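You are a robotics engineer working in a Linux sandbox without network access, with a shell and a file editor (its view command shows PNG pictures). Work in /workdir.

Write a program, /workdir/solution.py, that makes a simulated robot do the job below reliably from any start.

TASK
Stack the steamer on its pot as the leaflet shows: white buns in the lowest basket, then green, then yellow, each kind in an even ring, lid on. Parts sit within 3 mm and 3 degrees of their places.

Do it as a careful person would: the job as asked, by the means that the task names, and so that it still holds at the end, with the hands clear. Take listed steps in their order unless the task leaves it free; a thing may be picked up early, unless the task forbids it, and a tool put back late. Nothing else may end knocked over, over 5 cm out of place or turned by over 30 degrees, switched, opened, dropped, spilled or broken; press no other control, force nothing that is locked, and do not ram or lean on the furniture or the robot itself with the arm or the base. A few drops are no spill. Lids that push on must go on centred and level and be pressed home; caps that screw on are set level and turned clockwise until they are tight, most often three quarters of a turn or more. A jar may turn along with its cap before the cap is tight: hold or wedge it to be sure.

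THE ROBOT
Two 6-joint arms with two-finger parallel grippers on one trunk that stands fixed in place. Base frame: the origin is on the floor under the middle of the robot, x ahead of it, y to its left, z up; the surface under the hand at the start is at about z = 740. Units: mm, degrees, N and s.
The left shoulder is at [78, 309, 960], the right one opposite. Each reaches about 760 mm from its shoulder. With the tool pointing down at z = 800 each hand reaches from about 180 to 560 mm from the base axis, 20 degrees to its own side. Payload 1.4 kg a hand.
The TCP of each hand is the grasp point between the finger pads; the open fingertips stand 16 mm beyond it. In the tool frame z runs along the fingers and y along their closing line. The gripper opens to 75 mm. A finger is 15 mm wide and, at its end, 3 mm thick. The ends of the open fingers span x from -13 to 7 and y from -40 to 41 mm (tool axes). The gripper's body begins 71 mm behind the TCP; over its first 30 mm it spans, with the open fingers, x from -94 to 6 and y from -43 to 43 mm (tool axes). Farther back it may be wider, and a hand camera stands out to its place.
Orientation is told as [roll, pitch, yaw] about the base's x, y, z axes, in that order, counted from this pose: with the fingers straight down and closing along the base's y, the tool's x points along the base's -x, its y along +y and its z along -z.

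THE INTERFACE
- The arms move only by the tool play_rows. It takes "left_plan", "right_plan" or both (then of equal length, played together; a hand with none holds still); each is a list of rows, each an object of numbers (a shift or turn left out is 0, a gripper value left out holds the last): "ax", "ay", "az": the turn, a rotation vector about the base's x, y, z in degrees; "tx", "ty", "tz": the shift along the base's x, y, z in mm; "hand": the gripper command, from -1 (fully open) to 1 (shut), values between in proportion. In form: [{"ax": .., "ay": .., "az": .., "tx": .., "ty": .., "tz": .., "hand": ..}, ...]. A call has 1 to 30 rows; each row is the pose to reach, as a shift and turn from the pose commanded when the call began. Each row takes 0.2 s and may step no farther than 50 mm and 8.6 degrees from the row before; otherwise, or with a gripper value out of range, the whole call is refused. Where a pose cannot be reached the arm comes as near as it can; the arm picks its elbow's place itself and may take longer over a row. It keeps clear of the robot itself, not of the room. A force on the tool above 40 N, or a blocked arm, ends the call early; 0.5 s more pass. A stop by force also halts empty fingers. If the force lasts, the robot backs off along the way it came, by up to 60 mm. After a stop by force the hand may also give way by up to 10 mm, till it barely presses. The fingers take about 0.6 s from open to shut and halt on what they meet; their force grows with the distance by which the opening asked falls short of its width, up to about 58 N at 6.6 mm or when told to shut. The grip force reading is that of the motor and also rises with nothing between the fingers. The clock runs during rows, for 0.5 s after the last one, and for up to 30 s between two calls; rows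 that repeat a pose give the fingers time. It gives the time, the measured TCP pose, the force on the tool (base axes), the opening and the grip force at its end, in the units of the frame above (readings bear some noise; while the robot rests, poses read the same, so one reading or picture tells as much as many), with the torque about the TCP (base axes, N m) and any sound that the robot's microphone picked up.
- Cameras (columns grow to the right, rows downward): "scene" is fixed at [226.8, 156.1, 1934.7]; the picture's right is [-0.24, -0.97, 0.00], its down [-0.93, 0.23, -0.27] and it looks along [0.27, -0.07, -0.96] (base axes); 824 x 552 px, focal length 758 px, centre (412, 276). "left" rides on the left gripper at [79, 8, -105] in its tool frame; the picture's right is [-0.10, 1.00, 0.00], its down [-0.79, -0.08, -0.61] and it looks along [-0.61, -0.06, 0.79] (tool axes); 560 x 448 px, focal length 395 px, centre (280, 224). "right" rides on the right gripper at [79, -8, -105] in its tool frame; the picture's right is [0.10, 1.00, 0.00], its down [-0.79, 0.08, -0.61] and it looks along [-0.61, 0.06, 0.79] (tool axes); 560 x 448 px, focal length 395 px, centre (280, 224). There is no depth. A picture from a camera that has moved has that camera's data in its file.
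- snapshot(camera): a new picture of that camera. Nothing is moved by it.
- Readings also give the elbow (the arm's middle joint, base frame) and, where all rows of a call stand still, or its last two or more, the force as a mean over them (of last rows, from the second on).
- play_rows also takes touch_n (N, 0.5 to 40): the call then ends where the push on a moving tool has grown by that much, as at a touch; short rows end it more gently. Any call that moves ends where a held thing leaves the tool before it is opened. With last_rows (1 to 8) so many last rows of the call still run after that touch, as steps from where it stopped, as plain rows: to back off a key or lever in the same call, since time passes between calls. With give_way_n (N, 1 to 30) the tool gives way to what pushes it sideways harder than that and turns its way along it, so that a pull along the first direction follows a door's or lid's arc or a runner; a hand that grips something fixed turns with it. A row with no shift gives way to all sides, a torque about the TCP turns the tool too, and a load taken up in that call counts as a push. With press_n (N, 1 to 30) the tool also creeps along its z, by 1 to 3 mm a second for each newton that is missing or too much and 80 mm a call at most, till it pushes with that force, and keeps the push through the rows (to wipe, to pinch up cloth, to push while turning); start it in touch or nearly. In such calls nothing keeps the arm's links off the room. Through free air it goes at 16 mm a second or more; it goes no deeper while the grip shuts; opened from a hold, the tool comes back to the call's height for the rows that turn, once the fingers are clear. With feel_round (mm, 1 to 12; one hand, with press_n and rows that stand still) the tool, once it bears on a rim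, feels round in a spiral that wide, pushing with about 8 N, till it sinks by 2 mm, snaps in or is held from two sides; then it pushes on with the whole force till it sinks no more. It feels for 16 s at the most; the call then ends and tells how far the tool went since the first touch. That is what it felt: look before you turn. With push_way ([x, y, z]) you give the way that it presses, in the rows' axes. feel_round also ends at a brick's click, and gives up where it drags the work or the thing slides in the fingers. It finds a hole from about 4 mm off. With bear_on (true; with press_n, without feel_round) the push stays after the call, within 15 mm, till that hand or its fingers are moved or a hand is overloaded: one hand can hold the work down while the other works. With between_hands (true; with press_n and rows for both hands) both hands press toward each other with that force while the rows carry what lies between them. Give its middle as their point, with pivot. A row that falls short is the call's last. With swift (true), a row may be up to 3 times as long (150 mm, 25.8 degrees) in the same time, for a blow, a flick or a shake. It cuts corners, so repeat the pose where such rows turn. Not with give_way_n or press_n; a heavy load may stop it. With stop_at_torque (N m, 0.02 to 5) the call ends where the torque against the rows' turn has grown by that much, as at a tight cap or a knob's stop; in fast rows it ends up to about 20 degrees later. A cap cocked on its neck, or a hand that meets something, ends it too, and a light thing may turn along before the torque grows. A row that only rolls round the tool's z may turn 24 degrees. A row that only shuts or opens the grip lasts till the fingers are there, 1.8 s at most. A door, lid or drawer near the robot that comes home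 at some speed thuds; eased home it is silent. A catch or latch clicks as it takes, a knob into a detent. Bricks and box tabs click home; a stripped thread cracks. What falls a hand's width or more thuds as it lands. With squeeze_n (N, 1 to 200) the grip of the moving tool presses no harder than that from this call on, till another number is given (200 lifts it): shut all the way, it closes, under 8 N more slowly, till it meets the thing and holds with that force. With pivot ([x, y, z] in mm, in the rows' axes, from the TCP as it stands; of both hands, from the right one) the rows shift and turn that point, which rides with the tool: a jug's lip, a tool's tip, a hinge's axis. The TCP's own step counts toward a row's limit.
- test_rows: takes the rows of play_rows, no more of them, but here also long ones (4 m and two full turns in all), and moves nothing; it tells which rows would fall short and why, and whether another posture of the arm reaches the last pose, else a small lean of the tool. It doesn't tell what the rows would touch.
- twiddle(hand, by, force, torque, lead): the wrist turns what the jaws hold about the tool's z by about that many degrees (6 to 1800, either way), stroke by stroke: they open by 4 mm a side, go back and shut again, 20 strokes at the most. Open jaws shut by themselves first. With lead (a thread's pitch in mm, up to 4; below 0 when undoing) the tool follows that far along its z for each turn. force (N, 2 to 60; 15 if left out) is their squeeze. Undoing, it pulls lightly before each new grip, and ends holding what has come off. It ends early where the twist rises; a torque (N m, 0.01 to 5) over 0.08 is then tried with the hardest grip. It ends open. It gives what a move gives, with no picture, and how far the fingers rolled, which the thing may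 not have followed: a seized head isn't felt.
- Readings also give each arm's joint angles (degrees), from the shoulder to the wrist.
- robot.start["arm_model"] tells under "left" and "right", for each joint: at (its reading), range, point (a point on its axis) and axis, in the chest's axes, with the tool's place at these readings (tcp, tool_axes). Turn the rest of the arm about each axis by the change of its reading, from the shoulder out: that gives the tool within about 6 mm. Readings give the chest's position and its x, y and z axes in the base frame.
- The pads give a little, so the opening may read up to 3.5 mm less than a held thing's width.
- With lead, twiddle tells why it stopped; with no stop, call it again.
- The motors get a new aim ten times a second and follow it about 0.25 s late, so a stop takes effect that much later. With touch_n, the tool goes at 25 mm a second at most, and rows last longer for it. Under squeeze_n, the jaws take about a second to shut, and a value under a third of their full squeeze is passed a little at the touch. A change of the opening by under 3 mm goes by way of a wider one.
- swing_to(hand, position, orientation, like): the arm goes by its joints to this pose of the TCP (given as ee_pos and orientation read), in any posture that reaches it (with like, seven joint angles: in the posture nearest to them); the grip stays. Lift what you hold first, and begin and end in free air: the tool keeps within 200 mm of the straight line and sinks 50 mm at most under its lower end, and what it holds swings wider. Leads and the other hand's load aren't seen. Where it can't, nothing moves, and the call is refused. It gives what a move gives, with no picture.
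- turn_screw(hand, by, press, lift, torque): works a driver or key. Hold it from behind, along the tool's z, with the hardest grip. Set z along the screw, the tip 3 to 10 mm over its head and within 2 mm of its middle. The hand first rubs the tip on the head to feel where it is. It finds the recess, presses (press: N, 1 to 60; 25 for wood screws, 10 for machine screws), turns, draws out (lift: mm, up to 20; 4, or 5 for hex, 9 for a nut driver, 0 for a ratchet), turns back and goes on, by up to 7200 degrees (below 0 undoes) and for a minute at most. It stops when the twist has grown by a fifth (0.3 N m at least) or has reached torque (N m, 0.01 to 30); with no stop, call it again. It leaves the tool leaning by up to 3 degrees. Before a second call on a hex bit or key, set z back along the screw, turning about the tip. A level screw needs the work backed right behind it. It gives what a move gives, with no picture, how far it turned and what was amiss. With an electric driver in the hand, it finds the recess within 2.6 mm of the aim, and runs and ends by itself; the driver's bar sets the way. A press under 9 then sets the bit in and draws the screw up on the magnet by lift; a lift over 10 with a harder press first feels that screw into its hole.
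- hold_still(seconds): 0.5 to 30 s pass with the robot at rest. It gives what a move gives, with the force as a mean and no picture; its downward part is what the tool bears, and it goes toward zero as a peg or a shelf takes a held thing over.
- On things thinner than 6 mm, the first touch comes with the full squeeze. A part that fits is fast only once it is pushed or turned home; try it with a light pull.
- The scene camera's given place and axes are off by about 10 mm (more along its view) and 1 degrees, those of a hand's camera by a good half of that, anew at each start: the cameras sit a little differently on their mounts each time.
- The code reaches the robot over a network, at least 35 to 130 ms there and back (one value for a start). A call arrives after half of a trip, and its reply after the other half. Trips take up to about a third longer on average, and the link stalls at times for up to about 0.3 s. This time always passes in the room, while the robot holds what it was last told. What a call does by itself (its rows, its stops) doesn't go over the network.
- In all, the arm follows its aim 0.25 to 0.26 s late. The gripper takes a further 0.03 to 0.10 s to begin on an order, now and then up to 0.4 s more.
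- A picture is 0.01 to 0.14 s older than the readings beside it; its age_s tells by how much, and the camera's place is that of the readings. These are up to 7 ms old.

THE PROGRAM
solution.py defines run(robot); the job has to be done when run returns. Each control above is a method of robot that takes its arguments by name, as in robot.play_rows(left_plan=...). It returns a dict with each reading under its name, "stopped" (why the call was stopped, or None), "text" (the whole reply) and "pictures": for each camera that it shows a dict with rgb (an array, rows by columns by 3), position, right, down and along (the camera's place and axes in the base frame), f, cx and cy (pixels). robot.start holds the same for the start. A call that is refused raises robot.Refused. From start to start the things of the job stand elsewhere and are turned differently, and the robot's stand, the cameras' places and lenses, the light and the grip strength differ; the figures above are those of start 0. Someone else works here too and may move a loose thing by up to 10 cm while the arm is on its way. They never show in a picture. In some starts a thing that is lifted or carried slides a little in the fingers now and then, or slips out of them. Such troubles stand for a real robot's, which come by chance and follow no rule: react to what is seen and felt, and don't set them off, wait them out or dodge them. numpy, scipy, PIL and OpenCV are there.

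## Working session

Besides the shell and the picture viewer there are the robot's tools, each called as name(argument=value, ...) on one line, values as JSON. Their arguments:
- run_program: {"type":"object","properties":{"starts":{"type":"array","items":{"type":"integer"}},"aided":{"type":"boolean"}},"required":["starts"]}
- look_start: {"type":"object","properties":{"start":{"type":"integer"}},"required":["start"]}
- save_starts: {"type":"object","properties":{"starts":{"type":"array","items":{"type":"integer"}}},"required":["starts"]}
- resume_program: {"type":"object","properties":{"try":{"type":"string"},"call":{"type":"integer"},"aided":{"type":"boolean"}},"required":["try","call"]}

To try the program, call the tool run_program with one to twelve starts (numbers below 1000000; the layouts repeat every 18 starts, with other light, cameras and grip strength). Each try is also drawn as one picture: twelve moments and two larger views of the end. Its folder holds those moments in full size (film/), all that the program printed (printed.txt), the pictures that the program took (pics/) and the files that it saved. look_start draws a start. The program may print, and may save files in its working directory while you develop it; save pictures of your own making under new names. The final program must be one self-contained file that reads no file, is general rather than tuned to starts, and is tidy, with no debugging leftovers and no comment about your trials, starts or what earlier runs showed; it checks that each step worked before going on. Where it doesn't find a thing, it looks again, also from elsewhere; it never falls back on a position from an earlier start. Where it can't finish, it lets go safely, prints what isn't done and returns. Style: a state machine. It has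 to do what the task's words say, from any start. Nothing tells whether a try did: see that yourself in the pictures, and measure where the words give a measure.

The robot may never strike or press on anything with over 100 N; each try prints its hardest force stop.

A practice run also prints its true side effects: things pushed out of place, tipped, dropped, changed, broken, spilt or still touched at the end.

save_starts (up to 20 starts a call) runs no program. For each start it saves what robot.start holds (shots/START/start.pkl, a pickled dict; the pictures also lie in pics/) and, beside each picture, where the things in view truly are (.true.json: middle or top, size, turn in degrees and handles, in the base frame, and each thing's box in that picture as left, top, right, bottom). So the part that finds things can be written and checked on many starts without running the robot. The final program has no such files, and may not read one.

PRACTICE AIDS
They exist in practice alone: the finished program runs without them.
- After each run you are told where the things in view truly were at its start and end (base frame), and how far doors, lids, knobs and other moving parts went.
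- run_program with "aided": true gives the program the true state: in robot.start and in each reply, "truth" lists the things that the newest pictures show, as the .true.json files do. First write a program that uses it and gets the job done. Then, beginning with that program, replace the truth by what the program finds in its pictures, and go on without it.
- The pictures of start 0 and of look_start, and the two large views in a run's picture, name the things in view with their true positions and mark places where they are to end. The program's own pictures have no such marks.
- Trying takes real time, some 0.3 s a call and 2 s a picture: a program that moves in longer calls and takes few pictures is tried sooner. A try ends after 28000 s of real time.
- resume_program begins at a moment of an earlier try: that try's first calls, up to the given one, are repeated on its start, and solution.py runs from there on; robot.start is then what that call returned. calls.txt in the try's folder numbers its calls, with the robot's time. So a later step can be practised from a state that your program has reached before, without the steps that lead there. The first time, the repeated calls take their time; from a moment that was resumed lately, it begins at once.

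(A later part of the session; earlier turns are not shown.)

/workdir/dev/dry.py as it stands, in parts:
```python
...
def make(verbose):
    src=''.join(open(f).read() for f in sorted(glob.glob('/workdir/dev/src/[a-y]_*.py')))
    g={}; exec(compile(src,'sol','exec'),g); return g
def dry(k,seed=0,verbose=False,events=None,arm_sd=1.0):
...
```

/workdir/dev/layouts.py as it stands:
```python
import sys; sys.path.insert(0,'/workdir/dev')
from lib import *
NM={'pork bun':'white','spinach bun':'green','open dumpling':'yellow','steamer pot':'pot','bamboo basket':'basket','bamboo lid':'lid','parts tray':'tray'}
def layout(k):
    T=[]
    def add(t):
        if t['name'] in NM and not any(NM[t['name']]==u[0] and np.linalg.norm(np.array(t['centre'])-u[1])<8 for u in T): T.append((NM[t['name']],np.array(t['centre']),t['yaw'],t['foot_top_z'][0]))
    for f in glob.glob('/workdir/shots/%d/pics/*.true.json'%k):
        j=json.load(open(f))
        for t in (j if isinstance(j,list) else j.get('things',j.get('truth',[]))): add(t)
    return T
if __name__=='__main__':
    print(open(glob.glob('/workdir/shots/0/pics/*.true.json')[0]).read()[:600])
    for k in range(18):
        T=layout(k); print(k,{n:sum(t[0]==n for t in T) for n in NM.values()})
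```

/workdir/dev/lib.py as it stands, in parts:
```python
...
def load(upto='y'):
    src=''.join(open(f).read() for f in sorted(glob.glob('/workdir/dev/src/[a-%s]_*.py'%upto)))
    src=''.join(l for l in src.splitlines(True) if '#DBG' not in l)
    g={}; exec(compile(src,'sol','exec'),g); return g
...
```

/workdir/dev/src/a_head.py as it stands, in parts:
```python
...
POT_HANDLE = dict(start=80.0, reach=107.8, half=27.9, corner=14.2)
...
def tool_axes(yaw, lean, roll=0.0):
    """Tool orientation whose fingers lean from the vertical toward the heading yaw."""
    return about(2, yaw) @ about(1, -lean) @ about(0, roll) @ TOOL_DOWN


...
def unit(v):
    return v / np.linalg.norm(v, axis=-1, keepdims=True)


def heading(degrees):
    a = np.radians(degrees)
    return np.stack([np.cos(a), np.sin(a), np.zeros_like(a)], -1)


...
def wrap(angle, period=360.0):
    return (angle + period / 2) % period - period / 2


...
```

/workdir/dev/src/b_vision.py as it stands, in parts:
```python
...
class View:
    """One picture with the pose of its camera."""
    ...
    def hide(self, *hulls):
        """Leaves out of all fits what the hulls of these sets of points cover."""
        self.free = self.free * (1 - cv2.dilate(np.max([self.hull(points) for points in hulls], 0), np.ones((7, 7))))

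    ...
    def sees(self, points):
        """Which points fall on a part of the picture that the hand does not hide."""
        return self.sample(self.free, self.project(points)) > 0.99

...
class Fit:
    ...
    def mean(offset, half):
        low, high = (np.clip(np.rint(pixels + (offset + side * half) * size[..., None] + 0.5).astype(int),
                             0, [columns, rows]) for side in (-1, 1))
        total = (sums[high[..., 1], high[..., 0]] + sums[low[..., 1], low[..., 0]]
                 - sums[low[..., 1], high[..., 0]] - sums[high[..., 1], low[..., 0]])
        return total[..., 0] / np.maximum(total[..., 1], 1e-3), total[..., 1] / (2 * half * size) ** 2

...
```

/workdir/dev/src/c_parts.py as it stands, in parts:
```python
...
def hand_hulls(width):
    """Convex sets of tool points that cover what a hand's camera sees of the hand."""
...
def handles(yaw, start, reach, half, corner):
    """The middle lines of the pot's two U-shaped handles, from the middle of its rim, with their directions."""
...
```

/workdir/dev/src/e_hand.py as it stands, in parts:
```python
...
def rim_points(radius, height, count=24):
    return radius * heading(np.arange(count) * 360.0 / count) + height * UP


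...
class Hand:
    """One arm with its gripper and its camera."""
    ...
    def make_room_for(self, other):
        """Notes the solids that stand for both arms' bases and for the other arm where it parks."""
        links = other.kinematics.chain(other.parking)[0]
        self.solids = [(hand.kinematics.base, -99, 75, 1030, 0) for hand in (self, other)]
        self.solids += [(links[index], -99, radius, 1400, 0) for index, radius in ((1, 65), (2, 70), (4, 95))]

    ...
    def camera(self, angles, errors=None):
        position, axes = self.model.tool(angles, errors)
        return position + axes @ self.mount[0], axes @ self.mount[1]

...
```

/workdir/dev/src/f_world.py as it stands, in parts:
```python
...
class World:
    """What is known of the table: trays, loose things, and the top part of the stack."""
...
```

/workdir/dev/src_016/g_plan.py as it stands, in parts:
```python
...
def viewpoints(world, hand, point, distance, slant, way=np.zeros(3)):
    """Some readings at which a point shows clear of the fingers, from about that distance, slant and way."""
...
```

```bash
cd /workdir; cat dev/dry.py; cat dev/acc.py; cat dev/src/z_dev.py
```

```text
"""python3 dev/dry.py layout [seed] [v] : whole job with a fake robot and oracle sight"""
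import sys; sys.path.insert(0,'/workdir/dev')
from lib import *
from layouts import layout
import time, traceback, re
def make(verbose):
    src=''.join(open(f).read() for f in sorted(glob.glob('/workdir/dev/src/[a-y]_*.py')))
    g={}; exec(compile(src,'sol','exec'),g); return g
def dry(k,seed=0,verbose=False,events=None,arm_sd=1.0):
    G=make(verbose); globals().update({a:b for a,b in G.items() if a[0]!='_'})
    rng=np.random.default_rng(seed*100+k); LOG=[]; N=[0,0.0]
    def dbg(*a):
        s='[%d %.0f] '%(N[0],N[1])+' '.join(str(x) for x in a); LOG.append(s)
        if verbose: print(s)
    def tool_text(axes):
        z,y,x=Rotation.from_matrix(axes@TOOL_DOWN).as_euler('ZYX',degrees=True); return '(%.0f %.0f %.0f)'%(z,-y,x)
    no=lambda *a,**k:None
    G.update(dbg=dbg,tool_text=tool_text,dbg_view=no,dbg_seen=lambda j,v,s:dbg(' look',j.hand.name,j.hand.pose[0].round(),''.join(t.kind[0] for t in s)),dbg_pose=no,dbg_world=no,dbg_hook=no,dbg_after=no,dbg_robot=lambda r:r)
    class T:
        def __init__(s,kind,m,yaw): s.kind,s.middle,s.R=kind,np.array(m,float),about(2,yaw); s.held=None
        yaw=property(lambda s:bearing(s.R[:,0])); axis=property(lambda s:s.R[:,2]); tipped=property(lambda s:s.R[2,2]<0.9)
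    L=layout(k); things=[T(n,np.r_[c[:2],z+MIDDLES[n]],y+90) for n,c,y,z in L if n!='tray']
    B=np.array([t.middle for t in things if t.kind=='basket']); first=B.min(0)
    if not any(t.kind=='lid' for t in things): things.append(T('lid',np.r_[first[:2]+166,744+24],rng.uniform(-5,5)))
    trayB=np.r_[first[:2]+64,746]; on=np.array([t.middle for t in things if t.kind in OUTLINES and t.middle[2]>755])
    trayA=trayB+[5,-524,0]
    trays=[(trayA,np.eye(3)),(trayB,np.eye(3))]
    def floor(p): return 744. if min(World.beyond_tray(p,t) for t in trays)<0 else 740.
    for t in things:
        if t.kind in OUTLINES: t.middle[2]=floor(t.middle)+13
    for kind,n,_ in LAYERS:
        while sum(t.kind==kind for t in things)<n:
            p=trayA+np.r_[rng.uniform(-230,230,2),0]
            if p[0]>200 and abs(World.beyond_tray(p,trays[0]))>28 and all(np.hypot(*(t.middle-p)[:2])>(58 if t.kind in OUTLINES else 140) for t in things): things.append(T(kind,np.r_[p[:2],floor(p)+13],0))
    pot=[t for t in things if t.kind=='pot'][0]
    start=pickle.load(open('/workdir/shots/%d/start.pkl'%k,'rb'))
    class Refused(Exception): pass
    class Arm: pass
    arms={}; worst=[99,None]
    for n in HANDS:
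        a=arms[n]=Arm(); a.kin=Kinematics(start['arm_model'][n],np.array(start['chest position']))
        a.read=(np.array(start[n+'_ee_pos']),Rotation.from_euler('xyz',start[n+'_orientation'],degrees=True).as_matrix()@TOOL_DOWN); a.width=75.
        b=Belief(); a.model=ArmModel(a.kin,b,a.kin.angles(*a.read)[0]); b.mean=b.mean+arm_sd*0.6*np.linalg.cholesky(b.cov+1e-9*np.eye(24))@rng.normal(size=24)
        v=View(start['pictures'][n]); a.given=((v.position-a.read[0])@a.read[1],a.read[1].T@v.axes); a.held=None
    def true(n): a=arms[n]; return a.model.tool(a.kin.angles(*a.read)[0])
    def under(t):
        z=floor(t.middle)
        for o in things:
            if o is not t and not o.held and o.kind in('pot','basket') and np.hypot(*(o.middle-t.middle)[:2])<60 and o.middle[2]<t.middle[2]+(40 if t.kind in OUTLINES else 0):
                z=max(z,o.middle[2]-(BASKET_DEPTH if t.kind in OUTLINES else FOOT))
        return z
    def drop(t):
        if t.axis[2]>0.62 or t.kind not in OUTLINES: t.R=about(2,t.yaw)
        t.held=None; t.middle[2]=under(t)+height_of_middle(t.kind,t.axis)
    job=[None]; grey=np.full((448,560,3),150,np.uint8)
    class Robot:
        def __init__(s): s.start=start; s.Refused=Refused
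        def reply(s):
            o=dict(stopped=None,text='')
            for n,a in arms.items():
                o[n+'_ee_pos']=a.read[0]; o[n+'_orientation']=Rotation.from_matrix(a.read[1]@TOOL_DOWN).as_euler('xyz',degrees=True); o[n+'_gripper_width']=a.width
            return o
        def snapshot(s,camera):
            N[0]+=1; N[1]+=1; a=arms[camera]; ax=a.read[1]@a.given[1]
            return dict(pictures={camera:dict(start['pictures'][camera],rgb=grey,position=a.read[0]+a.read[1]@a.given[0],right=ax[:,0],down=ax[:,1],along=ax[:,2])})
        def play_rows(s,left_plan=None,right_plan=None,**o):
            N[0]+=1; n='left' if left_plan else 'right'; a=arms[n]; rows=left_plan or right_plan; N[1]+=0.7+0.2*len(rows)
            p0,R0=a.read; last=(p0,R0); text=''
            assert 1<=len(rows)<=30
            P=[]
            for r in rows:
                p=p0+[r.get(c,0) for c in('tx','ty','tz')]; R=turn([r.get(c,0) for c in('ax','ay','az')])@R0
                if np.linalg.norm(p-last[0])>50 or np.linalg.norm(rotvec_of(R@last[1].T))>8.6: raise Refused('step too long %s %s'%(p-last[0],rotvec_of(R@last[1].T)))
                last=(p,R); ang=a.kin.angles(p,R)[0]; P.append(ang)
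                if (ang<a.kin.limits[:,0]-2.2).any() or (ang>a.kin.limits[:,1]+2.2).any(): text='out of reach'; dbg('REACH',ang.round())
            a.read=last; p,R=true(n)
            if job[0]:
                W=World(); W.trays=trays; W.things=[t for t in things if not t.held and not (t.kind=='lid' and np.linalg.norm(t.middle-p)<90)]
                h=job[0].hands[n]; m=h.model; h.model=a.model
                c=W.clearance(*h.body(np.array(P),a.width),berth=None).min() if a.width>38 or not (a.held and a.held.kind in OUTLINES) else 9; h.model=m
                if c<worst[0]: worst[:]=c,N[0]
                if c<-2.5: dbg('TOUCH',c.round(1))
            if a.held:
                a.held.middle,a.held.R=p+R@a.held.held[0],R@a.held.held[1]
                if events and len(rows)>8 and rng.random()<events:
                    t=a.held; a.held=None; a.width=0.; q=P[rng.integers(len(P))]; pp,RR=a.model.tool(q); t.middle=pp+RR@t.held[0]; t.held=None
                    for _ in range(200):
                        d=[np.hypot(*(o.middle-t.middle)[:2]) for o in things]
                        r=17 if t.kind in OUTLINES else 70
                        if t.middle[0]>200 and all(o is t or (o.kind in OUTLINES and (x>r+17 or covered(o))) or (o.kind not in OUTLINES and (x>r+85 or (x<45 and r<20 and o.kind!='lid'))) for o,x in zip(things,d)): break
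                        t.middle[:2]+=rng.normal(size=2)*15
                    if t.kind in OUTLINES and rng.random()<0.6: t.R=about(2,rng.uniform(0,360))@about(1,rng.choice(TIPPED_TILTS[t.kind]))
                    t.middle[2]=1000; drop(t); dbg('EVENT drop',t.kind,t.middle.round(),t.tipped)
            elif events and len(rows)>8 and N[0]>25 and rng.random()<events/3:
                c=[t for t in things if np.hypot(*(t.middle-pot.middle)[:2])>70]
                if c:
                    t=job[0].thing and min(c,key=lambda t:np.linalg.norm(t.middle-job[0].thing.middle)); t=t if t and rng.random()<0.7 else c[rng.integers(len(c))]
                    for _ in range(50):
                        m=t.middle+heading(rng.uniform(0,360))*rng.uniform(30,100); r=17 if t.kind in OUTLINES else 70
                        if m[0]>190+r and min(np.hypot(m[0]-60,abs(m[1])-300),999)<690 and all(o is t or np.hypot(*(o.middle-m)[:2])>r+(25 if o.kind in OUTLINES else 90) for o in things) and min(abs(World.beyond_tray(m,x)+4) for x in trays)>r+6:
                            t.middle=m; t.R=about(2,rng.uniform(-30,30))@t.R; drop(t); dbg('EVENT move',t.kind,m.round()); break
            if 'hand' in rows[-1]:
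                w=37.5*(1-rows[-1]['hand'])
                if a.held and w>GRIPPED[a.held.kind]+1: drop(a.held); a.held=None
                if w<1:
                    for t in things:
                        l=(t.middle-p)@R
                        ok={'basket':abs(np.hypot(*(t.middle-p)[:2])-67)<12 and -25<p[2]-t.middle[2]<10,'lid':np.linalg.norm(t.middle+21.5*UP-p-R@PADS)<8,'pot':False}.get(t.kind,np.linalg.norm(l-[0,0,8])<13)
                        if ok:
                            if t.kind in OUTLINES: l[1]=6*(t.axis@R)[1]
                            a.held=t; t.held=(l,R.T@t.R); w=GRIPPED[t.kind]-1; break
                a.width=w
            o=s.reply(); o['text']=text; return o
    robot=Robot()
    # oracle sight
    def cam():
        h=job[0].hand; p,R=true(h.name); return p+R@h.mount[0],R@h.mount[1]
    def seen_as(view,t):
        p,R=cam(); M=view.axes@R.T; return view.position+M@(t.middle-p),M@t.R
    def covered(t): return any(o is not t and o.kind in('basket','lid') and not o.held and np.hypot(*(o.middle-t.middle)[:2])<60 and o.middle[2]>t.middle[2]+10 and (t.kind not in OUTLINES or o.middle[2]-BASKET_DEPTH>t.middle[2] or o.kind=='lid') for o in things)
    def fit_of(view,t,sd):
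        m,R=seen_as(view,t); f=Fit(m+rng.normal(size=3)*sd,R[:,2]); f.R=R; f.t=t; f.support=f.seen=f.closeness=1.
        f.information=np.diag([1/sd**2]*3+[3e4]*3); return f
    def find_buns(view,kind,z,wanted,expected,lost,inside=False):
        out=[]; least_seen=0.4 if inside else 0.55
        for t in things:
            if t.kind==kind and not t.held and not covered(t):
                f=fit_of(view,t,0.25)
                if t.tipped and not lost and not any(e.tipped and e.apart(f.origin)<10 for e in expected): continue
                if not t.tipped: f.axis=UP
                if (f.origin-view.position)@view.axes[:,2]>20 and view.sees(f.origin+rim_points(16,0)).mean()>least_seen and wanted(f.origin) and abs(f.origin[2]-z-13)<35 and not job[0].world.hidden(view.position,f.origin[None]).any(): out.append(f)
        return out
    def rim(view,kind,middle,axis,least_seen):
        for t in things:
            if t.kind==kind and not t.held and not covered(t):
                f=fit_of(view,t,0.15); P=f.origin+rim_points(67,0)
                if np.linalg.norm(np.cross(f.origin-middle,unit(middle-view.position)))<14 and np.linalg.norm(f.origin-middle)<40 and (view.sees(P)&((P-view.position)@view.axes[:,2]>5)).mean()>least_seen: return f
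    def rim_spots(view,radii,z,around,span):
        for t in things:
            if t.kind in RIMS and not t.held and not covered(t):
                m=seen_as(view,t)[0]; p=view.on_plane(view.project(m),z)
                if np.linalg.norm((p-around)[:2])<span and abs(m[2]-z)<40: yield p
    def yaw(view,f): return bearing(f.R[:,0])+rng.normal()*0.2
    def held(view,kind,middle,axis):
        t=arms[job[0].hand.name].held; f=Fit(t.held[0]+rng.normal(size=3)*0.15,t.held[1][:,2]); f.support=f.seen=1.; f.information=np.eye(6)*20; f.R=t.held[1]; f.t=t; return f
    def measure_round(s,view):
        t=arms[job[0].hand.name].held; s.middle=t.held[0].copy(); R=t.held[1]; s.axes=R if R[:,0]@s.axes[:,0]>0 else R@about(2,180.); return True
    def surfaces(w,views): w.trays=list(trays); w.table=(np.min([World.beyond_tray(w.CELLS,t) for t in trays],0)>0)*(w.CELLS[...,0]<800)*(abs(w.CELLS[...,1])<650)*1.
    def axis(views,kind,middle,z):
        t=min(things,key=lambda t:np.linalg.norm(t.middle-middle)); return t.axis if t.tipped else UP
    def track(view,kind,middle,axis):
        t=min((t for t in things if t.kind==kind),key=lambda t:np.linalg.norm(seen_as(view,t)[0]-middle)); f=fit_of(view,t,0.25)
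        if np.linalg.norm(f.origin-middle)>15: f.support=0.1
        return f
    real_under=G.setdefault('_real_under',G['pot_under'])
    def under2(view,fit,height,expected):
        G['fit_shape']=lambda v,sh,st,*a:(np.array(st),1.)
        if real_under(view,fit,height,expected) is None: return None
        m,R=seen_as(view,pot); d=(m-fit.origin)@tilt_to(fit.axis); return np.r_[d[:2]+rng.normal(size=2)*0.2,expected[2]+wrap(bearing(R[:,0])-expected[2],180)]
    G.update(pot_under=under2,track_bun=track,has_colour=lambda *a:True,find_buns=find_buns,rim_spots=rim_spots,weave_yaw=lambda v,f:0. if f.t.kind=='lid' else None,find_held_bun=held,bun_axis=axis)
    YAW_FINDERS.update(pot=yaw,basket=yaw,lid=yaw); World._rim=staticmethod(rim); World.map_surfaces=surfaces; Hold._measure_round=measure_round
    t0=time.time(); said=[]; G['print']=said.append
    j=Job(robot); job[0]=j
    for h in j.hands.values(): h.mount_support=1
    try: j.run()
    except Exception: said.append(traceback.format_exc())
    stack=sorted((t for t in things if np.hypot(*(t.middle-pot.middle)[:2])<60),key=lambda t:t.middle[2])
    print('layout',k,said,'calls',N[0],'t %.0f'%N[1],'cpu %.0f'%(time.time()-t0),'takes',j.takes,'setbacks',j.setbacks,'worst',np.round(worst[0],1),worst[1],''.join(t.kind[0].upper() if t.tipped else t.kind[0] for t in stack),flush=True)
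    if not verbose:
        out={}
        for s in LOG:
            if any(w in s for w in('TROUBLE','TOUCH','REACH','route score','SHORT','STATE search','STATE examine','EVENT','found None')):
                c,rest=s.split('] ',1); key=re.sub(r'[-\d.]+','',rest).strip()[:200]; num=re.findall(r'-?\d+\.\d',rest)
                out.setdefault(key,[]).append(c[1:].split()[0]+(':'+num[0] if num else ''))
        for a,b in out.items(): print('    ',a,len(b),' '.join(b[:12]))
    return j,things,LOG
if __name__=='__main__':
    ks=range(18) if sys.argv[1]=='all' else [int(x) for x in sys.argv[1].split(',')]
    for k in ks: dry(k,int(sys.argv[2]) if len(sys.argv)>2 else 0,'v' in sys.argv,0.1 if 'e' in sys.argv else None)
"""python3 dev/acc.py run... : true places against the pot's frame, with what the program believed"""
import sys; sys.path.insert(0,'/workdir/dev')
from lib import *
import re
np.set_printoptions(precision=1,suppress=True,linewidth=200)
NM={'pork bun':0,'spinach bun':1,'open dumpling':2}
def rot(a): a=np.radians(a); return np.array([[np.cos(a),-np.sin(a)],[np.sin(a),np.cos(a)]])
for run in sys.argv[1:]:
    F='/workdir/runs/'+run; C=unpickle(F+'/calls.pkl'); pot=None; parts={}; buns={}
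    for i,(n,k,o) in enumerate(C):
        T=o.get('truth') or []
        for t in T:
            if t['name']=='steamer pot': pot=t
        if pot is None: continue
        now={}
        for t in T:
            c=np.array(t['centre'])
            if np.hypot(*(c[:2]-pot['centre'][:2]))>60: continue
            if t['name'] in('bamboo basket','bamboo lid'):
                for lv,z in enumerate((835,882,929,975)):
                    if abs(c[2]-z)<2.1: parts[lv]=t
            elif t['name'] in NM and abs(c[2]-(833+47*NM[t['name']]))<3: now.setdefault(NM[t['name']],[]).append(c[:2])
        for lv,b in now.items():
            if len(b)==(5,5,4)[lv]: buns[lv]=np.array(b)
    p=np.array(pot['centre'][:2]); py=(pot['yaw']+90+90)%180-90
    s=run[-2:]+' '
    for lv,t in sorted(parts.items()): s+='%s%+d ' %((np.array(t['centre'][:2])-p).astype(int).tolist(),(t['yaw']+90-py+90)%180-90)
    for lv,b in sorted(buns.items()):
        n=len(b); r=(38.2,38.2,34.8)[lv]; out=[]
        for c,y in ((p,py),(np.array(parts[lv]['centre'][:2]),(parts[lv]['yaw']+180)%180-90)):
            S=np.array([c+rot(y+360*k/n)@[r,0] for k in range(n)]); out.append(np.linalg.norm(b[:,None]-S,axis=-1).min(1).max())
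        s+='| %s %.1f %.1f '%('wgy'[lv],*out)
    print(s)
    L=[l for l in open(F+'/debug.txt') if re.search('CHECK (basket|lid)',l)]
    print('   ',' ; '.join(re.sub(r' +',' ',l.split('from pot')[1].rsplit('[',1)[0]) for l in L))


# ---- development only
import pickle as _pickle, time as _time
_LOG = open('debug.txt', 'w'); _CALLS = [0, 0.0, None]; _N = [0]
_NM = {'white': 'pork bun', 'green': 'spinach bun', 'yellow': 'open dumpling', 'pot': 'steamer pot', 'basket': 'bamboo basket', 'lid': 'bamboo lid'}
def dbg(*a):
    print('[%d %.0f %.0f]' % (_CALLS[0], _CALLS[1], _time.process_time()), *a, file=_LOG, flush=True)
def tool_text(axes):
    z, y, x = Rotation.from_matrix(axes @ TOOL_DOWN).as_euler('ZYX', degrees=True)
    return '(%.0f %.0f %.0f)' % (z, -y, x)
class _Robot:
    def __init__(s, r): s.r = r; s.start = r.start; s.Refused = r.Refused; s.f = open('calls.pkl', 'wb'); _pickle.dump(('start', {}, _plain(r.start)), s.f)
    def __getattr__(s, n):
        def call(**k):
            o = getattr(s.r, n)(**k); _CALLS[0] += 1; _CALLS[1] = o.get('t', _CALLS[1]); _CALLS[2] = o.get('truth', _CALLS[2])
            if 't' in o: _CALLS[3:] = [o]
            if o.get('sound') or 'ound' in o.get('text', ''): dbg('SOUND', [l for l in o['text'].splitlines() if 'ound' in l])
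            _pickle.dump((n, k, _plain(o)), s.f); s.f.flush(); return o
        return call
def _plain(o):
    o = dict(o)
    if 'pictures' in o: o['pictures'] = {c: {k: v for k, v in p.items() if k != 'rgb'} for c, p in o['pictures'].items()}
    return o
def dbg_robot(r): return _Robot(r)
_VIEWS = open('views.pkl', 'wb')
def dbg_view(job, view):
    h = job.hand; _N[0] += 1
    _pickle.dump(dict(call=_CALLS[0], hand=h.name, f=view.f, position=view.position, axes=view.axes, grey=view.grey, width=h.width, angles=h.angles, pose=h.pose, mount=h.mount,
        hold=h.hold and dict(h.hold.__dict__), things=[(t.kind, t.middle, t.yaw, t.axis, t is job.world.top) for t in job.world.things], truth=_CALLS[2]), _VIEWS); _VIEWS.flush()
    job._before = h.pose
def dbg_seen(job, view, seen):
    p, R = job.hand.pose
    dbg(' look', job.hand.name, p.round(0), tool_text(R), 'jump', (p - job._before[0]).round(1), rotvec_of(R @ job._before[1].T).round(1), ''.join(t.kind[0] for t in seen))
    if _CALLS[2]:
        E = []
        for t in seen:
            c = [np.r_[x['centre'][:2], x['foot_top_z'][0] + MIDDLES[t.kind], x['yaw']] for x in _CALLS[2] if x['name'] == _NM[t.kind]]
            if c:
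                c = min(c, key=lambda c: np.linalg.norm(c[:3] - t.middle))
                if np.linalg.norm(c[:3] - t.middle) < 40 and job.world.in_stack(t.middle): E.append((t.kind[0], c.tolist(), (t.middle - c[:3]).round(1).tolist()) + ((round(float(wrap(t.yaw - c[3] - 90, 180)), 1),) if t.kind not in OUTLINES else ()))
        if E: dbg('   truth', *E)
def dbg_pose(job, tag, *more):
    h = job.hand; p, R = h.pose; o = _CALLS[3]
    dbg('  ' + tag, p.round(1), tool_text(R), 'w', h.width, o[h.name + '_gripper_force'], 'F', o[h.name + '_wrist_force'], 'lag', (h.commanded[0] - h.read[0]).round(1), *more, *([('held', (p + R @ h.hold.middle).round(1).tolist())] if h.hold else []))
def dbg_world(job):
    for t in job.world.things: dbg('  thing', t.kind, t.middle.round(1), round(t.yaw, 1))
    dbg('  trays', [(c.round(0).tolist(), round(bearing(m[:, 0]))) for c, m in job.world.trays])
    for h in job.hands.values(): dbg('  errors', h.name, job.world.belief.mean[h.model.indices].round(1).tolist(), h.mount[0].round(1), h.mount_support)
    _pickle.dump(dict(mean=job.world.belief.mean, cov=job.world.belief.cov, things=[(t.kind, t.indices) for t in job.world.things], trays=job.world.trays, table=job.world.table, mounts={n: h.mount for n, h in job.hands.items()}), open('world.pkl', 'wb'))
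def dbg_hook(job): pass
def dbg_after(job): pass
```

```bash
cd /workdir; cat dev/src/e_hand.py; sed -n 1,90p dev/src/b_vision.py
```

```text
# ---------------------------------------------------------------- the hands

class Trouble(Exception):
    """A step did not go as planned."""


def finger_points(width):
    """Points on the outside of both fingers, in the tool's frame."""
    z = np.array([16, 11, 5, -2, -9, -15, -21, -27, -33, -39, -46, -58.0])
    near = np.interp(-z, [-16, 11, 46, 58], [2.6, 7.5, 21.5, 24])
    far = np.interp(-z, [-16, 29, 35, 45], [-8, -47.5, -57.5, -81])
    rows = [np.c_[6 + share * (far - 6), width / 2 + near + share * (1.2 - 0.45 * near), z]
            for share in (0, 0.33, 0.66, 1)]
    half = np.vstack(rows + [np.c_[far, np.full(len(z), width / 2), z][:8]])
    return np.vstack([half, half * [1, -1, 1]])


def rim_points(radius, height, count=24):
    return radius * heading(np.arange(count) * 360.0 / count) + height * UP


def silhouette(kind):
    """Points whose hull is a part, about its middle."""
    if kind in OUTLINES:
        return np.vstack([rim_points(radius, height - BUN_MIDDLE, 12) for radius, height in OUTLINES[kind][::2]])
    points = np.vstack([rim_points(BASKET_RIM[1], height) for height in (0, FOOT - MIDDLES[kind])]
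                       + [rim_points(BASKET_RIM[0], -MIDDLES[kind])])
    return np.vstack([points, rim_points(24, LID_HEIGHT - LID_EDGE, 8)]) if kind == "lid" else points


class Hold:
    """A part in a hand: its middle and the axes that are to be level when it is set down, in the tool's frame.

    A tipped bun may not come quite upright with these; tip is its own axis among them.
    """

    def __init__(self, kind, middle, axes, tip, doubted):
        self.kind, self.middle, self.axes, self.tip, self.doubted = kind, middle, axes, tip, doubted
        self.cov, self.held_up = np.diag([1.1, 0.5, 1.1]) ** 2, False

    def points(self):
        return self.middle + silhouette(self.kind) @ (self.axes @ tilt_to(self.tip)).T

    def measure(self, view):
        """Updates the hold from a view posed in the tool's frame; returns whether the part showed."""
        return self._measure_bun(view) if self.kind in OUTLINES else self._measure_round(view)

    def _measure_bun(self, view):
        fit = find_held_bun(view, self.kind, self.middle, self.axes @ self.tip)
        dbg('  hold', self.kind, self.middle.round(1), 'fit', fit.origin.round(1), round(fit.support, 2), round(fit.seen, 2))  #DBG
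        if fit.support < 0.55 or fit.seen < 0.25:
            return False
        sight, change = fit.origin - view.position, fit.origin - self.middle
        noise = (np.linalg.inv(fit.information[:3, :3] + 1e-3 * np.eye(3)) + np.outer(sight, sight) * 0.025 ** 2
                 + 0.3 * np.eye(3))
        if change @ np.linalg.solve(self.cov + noise, change) > 9:
            self.cov = self.cov + np.diag([25.0, 0.5, 25.0])
        gain = self.cov @ np.linalg.inv(self.cov + noise)
        self.middle, self.cov = self.middle + gain @ change, self.cov - gain @ self.cov + 0.1 * np.eye(3)
        return True

    def _measure_round(self, view):
        fit = find_held(view, self.kind, self.middle, self.axes[:, 2])
        dbg('  hold', self.kind, self.middle.round(1), 'fit', fit.origin.round(1), 'tilt', np.degrees(fit.axis - self.axes[:, 2]).round(1), round(fit.support, 2), round(fit.seen, 2))  #DBG
        if fit.support < 0.66:
            return False
        level = tilt_to(fit.axis)
        yaw, before = YAW_FINDERS[self.kind](view, fit), bearing(self.axes[:, 0] @ level)
        dbg('  hold yaw', None if yaw is None else round(wrap(yaw - before, 180), 1))  #DBG
        self.middle = fit.origin
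        self.axes = level @ about(2, before + (0 if yaw is None else wrap(yaw - before, 180)))
        return True


class Hand:
    """One arm with its gripper and its camera."""

    def __init__(self, robot, name, belief):
        start = robot.start
        self.robot, self.name, self.hold = robot, name, None
        self.greys, self.solids, self.unreached = [], [], []
        self.kinematics = Kinematics(start["arm_model"][name], np.array(start["chest position"]))
        self._note(start)
        self.commanded = self.read
        self.model = ArmModel(self.kinematics, belief, self.angles)
        view = View(start["pictures"][name])
        self.given_mount = (view.position - self.read[0]) @ self.read[1], self.read[1].T @ view.axes
        self.mount, self.mount_support = self.given_mount, 0.0
        self.calibrate(start["pictures"][name])

    def _note(self, reply):
        orientation = Rotation.from_euler("xyz", reply[self.name + "_orientation"], degrees=True)
        self.read = np.array(reply[self.name + "_ee_pos"]), orientation.as_matrix() @ TOOL_DOWN
        self.width = reply[self.name + "_gripper_width"]

    @property
    def angles(self):
        return self.kinematics.angles(*self.read)[0]

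    @property
    def pose(self):
        return self.model.tool(self.angles)

    @property
    def parking(self):
        swing, *rest = PARKING
        return self.posture(np.sign(self.kinematics.base[1]) * swing, *rest)

    def posture(self, swing, radius, z, lean):
        position = self.kinematics.base * [1, 1, 0] + radius * heading(swing) + z * UP
        return self.kinematics.angles(position, tool_axes(swing, lean))[0]

    def make_room_for(self, other):
        """Notes the solids that stand for both arms' bases and for the other arm where it parks."""
        links = other.kinematics.chain(other.parking)[0]
        self.solids = [(hand.kinematics.base, -99, 75, 1030, 0) for hand in (self, other)]
        self.solids += [(links[index], -99, radius, 1400, 0) for index, radius in ((1, 65), (2, 70), (4, 95))]

    def calibrate(self, picture):
        """Learns the table's grey and, from the fingers, how the camera sits."""
        view = View(picture)
        self.greys.append(view.grey)
        if self.mount_support < 0.9:
            view.position, view.axes = self.given_mount
            position, axes, support = fit_mount(view, self.width)
            if support > max(self.mount_support, 0.5):
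                self.mount, self.mount_support = (position, axes), support

    def view(self, calibrating=False):
        """A new picture, with the hand masked out."""
        picture = self.robot.snapshot(camera=self.name)["pictures"][self.name]
        if calibrating:
            self.calibrate(picture)
        view = View(picture, np.median(self.greys, axis=0))
        axes = view.axes @ self.given_mount[1].T
        self.read = view.position - axes @ self.given_mount[0], axes
        self.model.arrive(self.angles)
        view.position, view.axes = self.mount
        view.hide(*hand_hulls(self.width))
        self.aim(view)
        return view

    def camera(self, angles, errors=None):
        position, axes = self.model.tool(angles, errors)
        return position + axes @ self.mount[0], axes @ self.mount[1]

    def aim(self, view):
        view.position, view.axes = self.camera(self.angles)

    def take_hold(self, thing, middle, upright):
        """Notes how a thing lies in the fingers that have just shut on it, and what is to be upright of it."""
        position, axes = self.pose
        middle = (middle - position) @ axes
        own = axes.T @ tilt_to(upright) @ about(2, thing.yaw)
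        middle[1] = {"basket": np.sign(middle[1]) * (BASKET_RIM[1] - 3.2),
                     "lid": (LID_EDGE - LID_BAR) * own[1, 2]}.get(thing.kind, 6 * own[1, 2])
        self.hold = Hold(thing.kind, middle, own, thing.axis @ axes @ own, thing.doubted or thing.tipped)

    def holds(self):
        return self.width > (20 if self.hold.kind in OUTLINES else 1.5)

    def see_hold(self, view):
        """Measures the held part in a view and masks it out; returns whether it showed."""
        view.position, view.axes = self.mount
        shown = self.hold.measure(view)
        view.hide(self.hold.points())
        self.aim(view)
        return shown

    def body(self, angles, widths, hold=None):
        """Balls that cover the hand at these openings, the forearm and a held part, with the robot's solids."""
        balls = [(x, y, -86, 16) for x in (-9, -44, -79) for y in (-34, 0, 34)]
        balls += [(*corner, 3) for corner in product((-94, 6), (-43, 43), (-71, -101))]
        balls += [(-44, 0, -125, 40), (-44, 0, -166, 48)]
        for position, axes in (self.mount, self.given_mount):
            camera = position + axes @ [0, 2, -13]
            balls += [(*camera, 12.5)] + [(*camera + axes @ corner, 3) for corner in product((-8.5, 8.5), repeat=3)]
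        balls += [(*camera + share * ([-44, 0, -140] - camera), 7) for share in (0.16, 0.27, 0.38, 0.49)]
        points = np.vstack([finger_points(width) for width in np.ravel(widths)] + ([hold.points()] if hold else []))
        balls = np.vstack([np.pad(points, ((0, 0), (0, 1))), balls])
        links, axes = self.model.links(angles)
        _, elbow, end, wrist, tcp = np.moveaxis(links, -2, 0)
        motor = 40 * np.cross(unit(wrist - end), heading(angles[..., 0] + 90))
        arm = np.stack([end, end + 0.3 * (elbow - end), end + 0.6 * (elbow - end), wrist + motor,
                        (wrist + end) / 2 + motor], -2)
        points = tcp[..., None, :] + balls[:, :3] @ np.swapaxes(axes, -1, -2)
        return np.concatenate([points, arm], -2), np.r_[balls[:, 3], 52, 45, 45, 46, 46], self.solids

    def play(self, positions, axes, **options):
        """Plays poses as the arm reads them; returns False where the call was cut short."""
        for first in range(0, len(positions), 30):
            part = slice(first, first + 30)
            shifts = np.c_[positions[part] - self.commanded[0], rotvec_of(axes[part] @ self.commanded[1].T)]
            rows = [dict(zip(("tx", "ty", "tz", "ax", "ay", "az"), row)) for row in shifts.tolist()]
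            reply = self.robot.play_rows(**{self.name + "_plan": rows}, **options)
            self._note(reply)
            self.commanded = positions[part][-1], axes[part][-1]
            if reply["stopped"] or "out of reach" in reply["text"]:
                dbg('CUT', self.name, reply["stopped"], [l for l in reply["text"].splitlines() if 'reach' in l], self.lag())  #DBG
                self.commanded = self.read
                return False
            if self.lag() > 25 or "leant on" in reply["text"]:
                dbg('CUT lag', self.lag(), "leant on" in reply["text"])  #DBG
                return False
        return True

    def lag(self):
        return np.linalg.norm(self.commanded[0] - self.read[0])

    def follow(self, path):
        """Moves along a list of joint readings, gently at both ends."""
        points, axes = self.kinematics.chain(path)
        turns = np.linalg.norm(rotvec_of(axes[1:] @ np.swapaxes(axes[:-1], 1, 2)), axis=1)
        steps = np.max([np.linalg.norm(np.diff(points[:, -1], axis=0), axis=1) / 36, turns / 7.5,
                        abs(np.diff(path[:, 2])) / np.interp(path[1:, 2], (15, 60), (3, 7))], axis=0)
        length = np.r_[0, np.cumsum(steps + 1e-6)]
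        speeds = np.ones(int(length[-1]) + 3)
        speeds[[0, 1, -2, -1]] *= 0.4, 0.8, 0.7, 0.3
        marks = np.r_[np.cumsum(speeds) / speeds.sum(), 1] * length[-1]
        points, axes = self.kinematics.chain(np.stack([np.interp(marks, length, joint) for joint in path.T], -1))
        if not self.play(points[:, -1], axes):
            return False
        # In free air the tool trails its command only by the joints' friction.
        lag, twist = self.commanded[0] - self.read[0], rotvec_of(self.commanded[1] @ self.read[1].T)
        self.commanded = self.read[0] + np.clip(lag, -8, 8), turn(np.clip(twist, -2, 2)) @ self.read[1]
        return True

    def back_off(self, path):
        """Goes some way back along a path on which the arm was stopped."""
        reached = np.argmin(abs(path - self.angles).sum(1))
        self.unreached.append(path[-1])
        self.follow(np.vstack([self.kinematics.angles(*self.commanded)[0], path[:reached + 1][::-1][:15]]))

    def slide(self, position, axes, step=15.0, gain=1.0, rests=0, **options):
        """Moves the tool straight by what separates it from a true pose, as far as the arm reaches."""
        points, goal = self.kinematics.chain(self.model.solve(position, axes)[0])
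        shift, twist = gain * (points[-1] - self.read[0]), gain * rotvec_of(goal @ self.read[1].T)

        def poses(shares):
            return self.commanded[0] + shares[:, None] * shift, turn(shares[:, None] * twist) @ self.commanded[1]

        shares = np.linspace(0, 1, 41)
        share = shares[self.kinematics.reaches(*poses(shares))].max(initial=0)
        if share < 1: dbg('  SHORT', share)  #DBG
        count = int(share * max(np.linalg.norm(shift) / step, np.linalg.norm(twist) / 4)) + 1
        shares = share * np.minimum(np.arange(1, count + rests + 1) / count, 1)
        played = share > 0 and self.play(*poses(shares), **options)
        dbg('  slide', np.round(shift, 1), np.round(twist, 1), 'err', np.round(self.pose[0] - position, 1), 'lag', np.round(self.commanded[0] - self.read[0], 1))  #DBG
        return played

    def settle(self, position, axes, across=0.6, up=1.0, tries=6, point=np.zeros(3), rests=0):
        """Corrects the arm's friction till a point of the tool is in place; returns what is left."""
        for attempt in range(tries):
            free = self.slide(position, axes, gain=0.7 if attempt else 1.0, rests=rests)
            now = self.pose
            error = now[0] + now[1] @ point - position - axes @ point
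            if (np.hypot(*error[:2]) < across and abs(error[2]) < up) or self.lag() > 12 or not free:
                break
        return error

    def grip(self, width, **options):
        row = {"hand": float(np.clip(1 - width / 37.5, -1, 1))}
        self._note(self.robot.play_rows(**{self.name + "_plan": [row]}, **options))

# ---------------------------------------------------------------- pictures

def log_colours(rgb):
    """Brightness, red over green and green over blue, as logarithms."""
    log = np.log(cv2.GaussianBlur(rgb, (0, 0), 0.9) + 8.0)
    return np.dstack([log[..., 1], log[..., 0] - log[..., 1], log[..., 1] - log[..., 2]])


def table_grey(colours):
    """The commonest light neutral colour, which is the table's."""
    light, red, yellow = colours[::3, ::3].reshape(-1, 3).T
    neutral = (light > 4.45) & (abs(red) < 0.2) & (abs(yellow) < 0.2) & (red - yellow > -0.12)
    if neutral.sum() < 300:
        return np.array([5.0, 0.0, 0.05], np.float32)
    return np.median(np.c_[light, red, yellow][neutral], axis=0)


class View:
    """One picture with the pose of its camera."""

    def __init__(self, picture, grey=None):
        self.rgb = np.asarray(picture["rgb"], np.float32)
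        self.f = picture["f"]
        self.centre = np.array([picture["cx"], picture["cy"]]) - 0.5
        self.position = np.array(picture["position"], float)
        axes = np.c_[picture["right"], picture["down"], picture["along"]]
        self.axes = Rotation.from_matrix(axes).as_matrix()
        colours = log_colours(self.rgb)
        self.grey = table_grey(colours) if grey is None else grey
        self.colours = colours - self.grey
        self.light = np.ascontiguousarray(self.colours[..., 0])
        self.free = np.pad(np.ones(np.subtract(self.light.shape, 6), np.float32), 3)
        self._likeness = {}

    def project(self, points):
        local = (points - self.position) @ self.axes
        return local[..., :2] / np.maximum(local[..., 2:], 1.0) * self.f + self.centre

    def rays(self, pixels):
        flat = (pixels - self.centre) / self.f
        return unit(np.concatenate([flat, np.ones_like(flat[..., :1])], -1) @ self.axes.T)

    def on_plane(self, pixels, z):
        rays = self.rays(pixels)
        return self.position + rays * (z - self.position[2]) / np.minimum(rays[..., 2:], -1e-3)

    @staticmethod
    def sample(image, pixels):
        pixels = np.atleast_2d(pixels).astype(np.float32)
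        grid = pixels.reshape(pixels.shape[0], -1, 2)
        values = cv2.remap(image, grid[..., 0], grid[..., 1], cv2.INTER_LINEAR)
        return values.reshape(pixels.shape[:-1] + image.shape[2:])

    def hull(self, points):
        pixels = np.clip(np.rint(self.project(points)), -20000, 20000).astype(np.int32)
        return cv2.fillConvexPoly(np.zeros_like(self.free), cv2.convexHull(pixels), 1.0)

    def hide(self, *hulls):
        """Leaves out of all fits what the hulls of these sets of points cover."""
        self.free = self.free * (1 - cv2.dilate(np.max([self.hull(points) for points in hulls], 0), np.ones((7, 7))))

    def within(self, points):
        """This view with all left out but the hull of some points."""
        view = copy(self)
        view.free = self.free * self.hull(points)
        return view

    def sees(self, points):
        """Which points fall on a part of the picture that the hand does not hide."""
        return self.sample(self.free, self.project(points)) > 0.99

    def likeness(self, kind):
        """How much each pixel looks like this kind of thing, from 0 to 1."""
        if kind not in self._likeness:
            # The cameras wash the colour out of what is brightly lit.
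            light, vivid = self.light, np.interp(self.light + self.grey[0], (4.9, 5.2, 5.45), (1, 1.35, 2.2))
            red, yellow = vivid * np.moveaxis(self.colours[..., 1:], -1, 0)
            if kind == "green":
                like = np.minimum(ramp(yellow, 0.15, 0.38), ramp(-red, 0.02, 0.14))
            elif kind == "yellow":
                off_bamboo = yellow - 1.9 * red
                dough = ramp(off_bamboo, 0.08, 0.26) * ramp(red, -0.06, 0.0) * ramp(yellow, 0.2, 0.34)
                like = np.maximum(dough, ramp(-off_bamboo, 0.08, 0.18) * ramp(red, 0.14, 0.22))
            elif kind == "filling":
                like = ramp(1.9 * red - yellow, 0.0, 0.12) * ramp(red, 0.14, 0.22)
            else:
                neutral = ramp(red, -0.16, -0.04) * ramp(-red - yellow, -0.42, -0.24) * ramp(light, -1.0, -0.6)
                like = neutral * (0.3 + 0.7 * ramp((red + yellow) / vivid + 0.12 * light, -0.04, 0.14))
            self._likeness[kind] = like.astype(np.float32)
```

```bash
cd /workdir/dev; cat lib.py | head -40; cat > t82.py <<'EOF'
"""viewpoints for check_seat: handle points and rim share shown"""
import sys; sys.path.insert(0,'/workdir/dev')
from lib import *
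from layouts import layout
import dry
G=dry.make(0); G['dbg']=lambda *a:None; globals().update({a:b for a,b in G.items() if a[0]!='_'})
np.set_printoptions(precision=2,suppress=True,linewidth=200)
class R: pass
cases=[]
for k in range(0,18):
    start=pickle.load(open('/workdir/shots/%d/start.pkl'%k,'rb')); r=R(); r.start=start
    w=World(); h=Hand(r,'left',w.belief); o=Hand(r,'right',w.belief) if k==0 else o; h.make_room_for(o)
    n,c,y,z=[x for x in layout(k) if x[0]=='pot'][0]
    v=View(start['pictures']['left']); v.position,v.axes=h.mount; v.hide(*hand_hulls(75.))
    cases.append((k,w,h,v,np.array(c[:2],float),y+90))
def trial(share,distance,slant,weight=1):
    out=[]
    for k,w,h,v,c,yaw in cases:
        row=[]
        for lv,z in enumerate((862,909,956,973)):
            w.things=[]; top=w.add('basket' if lv else 'pot',np.r_[c,(815,862,909,956)[lv]]); top.belief.mean[top.indices[3]]=yaw; w.top=top
            t=w.add('lid' if lv==3 else 'basket',np.r_[c,z])
            way=heading(wrap(yaw,180)); handle=np.r_[c,798]-95*way
            h.read=(t.middle+[-60,30,20],tool_axes(-30,20))
            A=viewpoints(w,h,t.middle+share*(handle-t.middle),distance,slant,weight*way)
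            if not A: row.append((0,0,0,0)); continue
            v.position,v.axes=h.camera(A[0])
            line=handles(yaw,**POT_HANDLE)[0]+[0,0,815-z]; eye=v.position-t.middle; height=z-815
            shares=(np.linspace(0,-height,12)-line[0,2])/(eye[2]-line[0,2])
            passing=np.linalg.norm((line+np.multiply.outer(shares,eye-line))[...,:2],axis=-1)
            shown=(passing.min(0)>78)&(passing[-1]>88)&v.sees(t.middle+line)
            row.append((shown.sum(),v.sees(t.middle+rim_points(67,0,48)).mean(),np.linalg.norm(eye),np.degrees(np.arccos(unit(eye)[2]))))
        out.append(row)
    out=np.array(out)
    print(share,distance,slant,weight,'ok',(out[...,0]>=16).mean(0),'pts',np.median(out[...,0],0),'rim',np.median(out[...,1],0),out[...,1].min(0),'d',np.median(out[...,2],0).round(),'sl',np.median(out[...,3],0).round(),flush=True)
for a in eval(sys.argv[1]): trial(*a)
EOF
time python3 t82.py "[(0.05,215,22),(0.3,240,12),(0.4,240,12),(0.5,250,12),(0.4,240,20),(0.5,260,20),(0.4,260,8),(0.3,260,8)]"
```

```text
import sys,glob,json,pickle,numpy as np,os
from PIL import Image
def load(upto='y'):
    src=''.join(open(f).read() for f in sorted(glob.glob('/workdir/dev/src/[a-%s]_*.py'%upto)))
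    src=''.join(l for l in src.splitlines(True) if '#DBG' not in l)
    g={}; exec(compile(src,'sol','exec'),g); return g
def pic(path):
    j=json.load(open(path[:-4]+'.json')); j['rgb']=np.array(Image.open(path).convert('RGB')); return j
def unpickle(p):
    out=[];f=open(p,'rb')
    while True:
        try: out.append(pickle.load(f))
        except EOFError: return out
def sub(name,a,b,n=1):
    p='/workdir/dev/src/'+name; s=open(p).read(); assert s.count(a)>=1,(name,a); assert n==0 or s.count(a)==1,('many',name,a); open(p,'w').write(s.replace(a,b))
0.05 215 22 1 ok [0.   0.   0.06 0.  ] pts [2.5 0.  0.  0. ] rim [0.77 0.77 0.8  0.88] [0.73 0.73 0.73 0.77] d [214. 212. 211. 212.] sl [26. 26. 38. 45.]
0.3 240 12 1 ok [1. 1. 1. 1.] pts [24. 24. 24. 24.] rim [0.75 0.71 0.69 0.69] [0.69 0.67 0.65 0.58] d [230. 217. 204. 199.] sl [21. 22. 24. 25.]
0.4 240 12 1 ok [1.   1.   1.   0.83] pts [24. 24. 24. 24.] rim [0.76 0.73 0.69 0.54] [0.67 0.65 0.58 0.5 ] d [228. 211. 194. 183.] sl [24. 26. 28. 25.]
0.5 250 12 1 ok [1.   1.   1.   0.61] pts [25. 25. 25. 23.] rim [0.81 0.77 0.78 0.79] [0.67 0.65 0.6  0.44] d [236. 215. 196. 206.] sl [26. 29. 33. 34.]
0.4 240 20 1 ok [0.39 0.22 0.33 0.  ] pts [13.  13.  14.   5.5] rim [0.92 0.9  0.88 0.88] [0.9  0.88 0.85 0.69] d [234. 219. 203. 209.] sl [33. 36. 39. 48.]
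0.5 260 20 1 ok [1.   0.89 0.89 0.39] pts [25.5 22.  23.  15. ] rim [0.9  0.88 0.85 0.83] [0.88 0.79 0.83 0.69] d [254. 235. 217. 215.] sl [35. 38. 42. 46.]
0.4 260 8 1 ok [1. 1. 1. 1.] pts [24. 24. 24. 24.] rim [0.65 0.6  0.58 0.56] [0.6  0.56 0.54 0.52] d [244. 226. 209. 202.] sl [19. 20. 22. 23.]
0.3 260 8 1 ok [1. 1. 1. 1.] pts [24.  24.  23.  22.5] rim [0.67 0.65 0.6  0.6 ] [0.65 0.6  0.58 0.58] d [247. 234. 220. 215.] sl [16. 17. 18. 18.]
real	0m44.646s
user	0m43.733s
sys	0m1.360s
```

```bash
cd /workdir/dev; python3 t82.py "[(0.33,240,14),(0.33,245,15),(0.33,280,12),(0.33,280,16),(0.33,320,18),(0.33,320,22),(0.33,320,14)]"; grep -n "def find_buns" -A48 src/b_vision.py | head -5
```

```text
0.33 240 14 1 ok [1.   1.   1.   0.78] pts [24. 24. 24. 24.] rim [0.83 0.78 0.75 0.74] [0.79 0.69 0.69 0.62] d [230. 216. 202. 197.] sl [24. 25. 27. 28.]
0.33 245 15 1 ok [1.   1.   1.   0.94] pts [24. 24. 24. 24.] rim [0.88 0.81 0.77 0.76] [0.79 0.75 0.71 0.69] d [235. 221. 207. 202.] sl [24. 25. 27. 28.]
0.33 280 12 1 ok [1. 1. 1. 1.] pts [24. 24. 24. 24.] rim [0.9  0.8  0.75 0.74] [0.73 0.75 0.69 0.71] d [269. 254. 240. 235.] sl [21. 22. 23. 24.]
0.33 280 16 1 ok [0.94 1.   1.   1.  ] pts [25.  24.5 24.  24. ] rim [0.95 0.93 0.88 0.79] [0.92 0.81 0.79 0.75] d [272. 257. 241. 236.] sl [26. 26. 25. 25.]
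0.33 320 18 1 ok [1.   0.83 0.22 0.22] pts [26.  25.   0.5  0. ] rim [1.   0.96 0.94 0.93] [0.92 0.92 0.85 0.83] d [312. 297. 302. 302.] sl [26. 27. 48. 53.]
0.33 320 22 1 ok [0.89 0.06 0.   0.  ] pts [20.  8.  0.  0.] rim [1.   1.   0.96 0.92] [0.92 0.92 0.85 0.83] d [316. 309. 302. 302.] sl [31. 41. 48. 53.]
0.33 320 14 1 ok [1. 1. 1. 1.] pts [26. 25. 24. 24.] rim [1.   1.   0.85 0.79] [0.94 0.92 0.79 0.75] d [310. 295. 279. 274.] sl [21. 22. 22. 22.]
303:def find_buns(view, kind, z, wanted, expected, lost, inside=False):
304-    """Fits of all buns of a kind on a surface at height z: the expected ones and others, which may be lost ones.
305-
306-    Inside a basket, whose rim tells their height, less of their outline has to show.
307-    """
```

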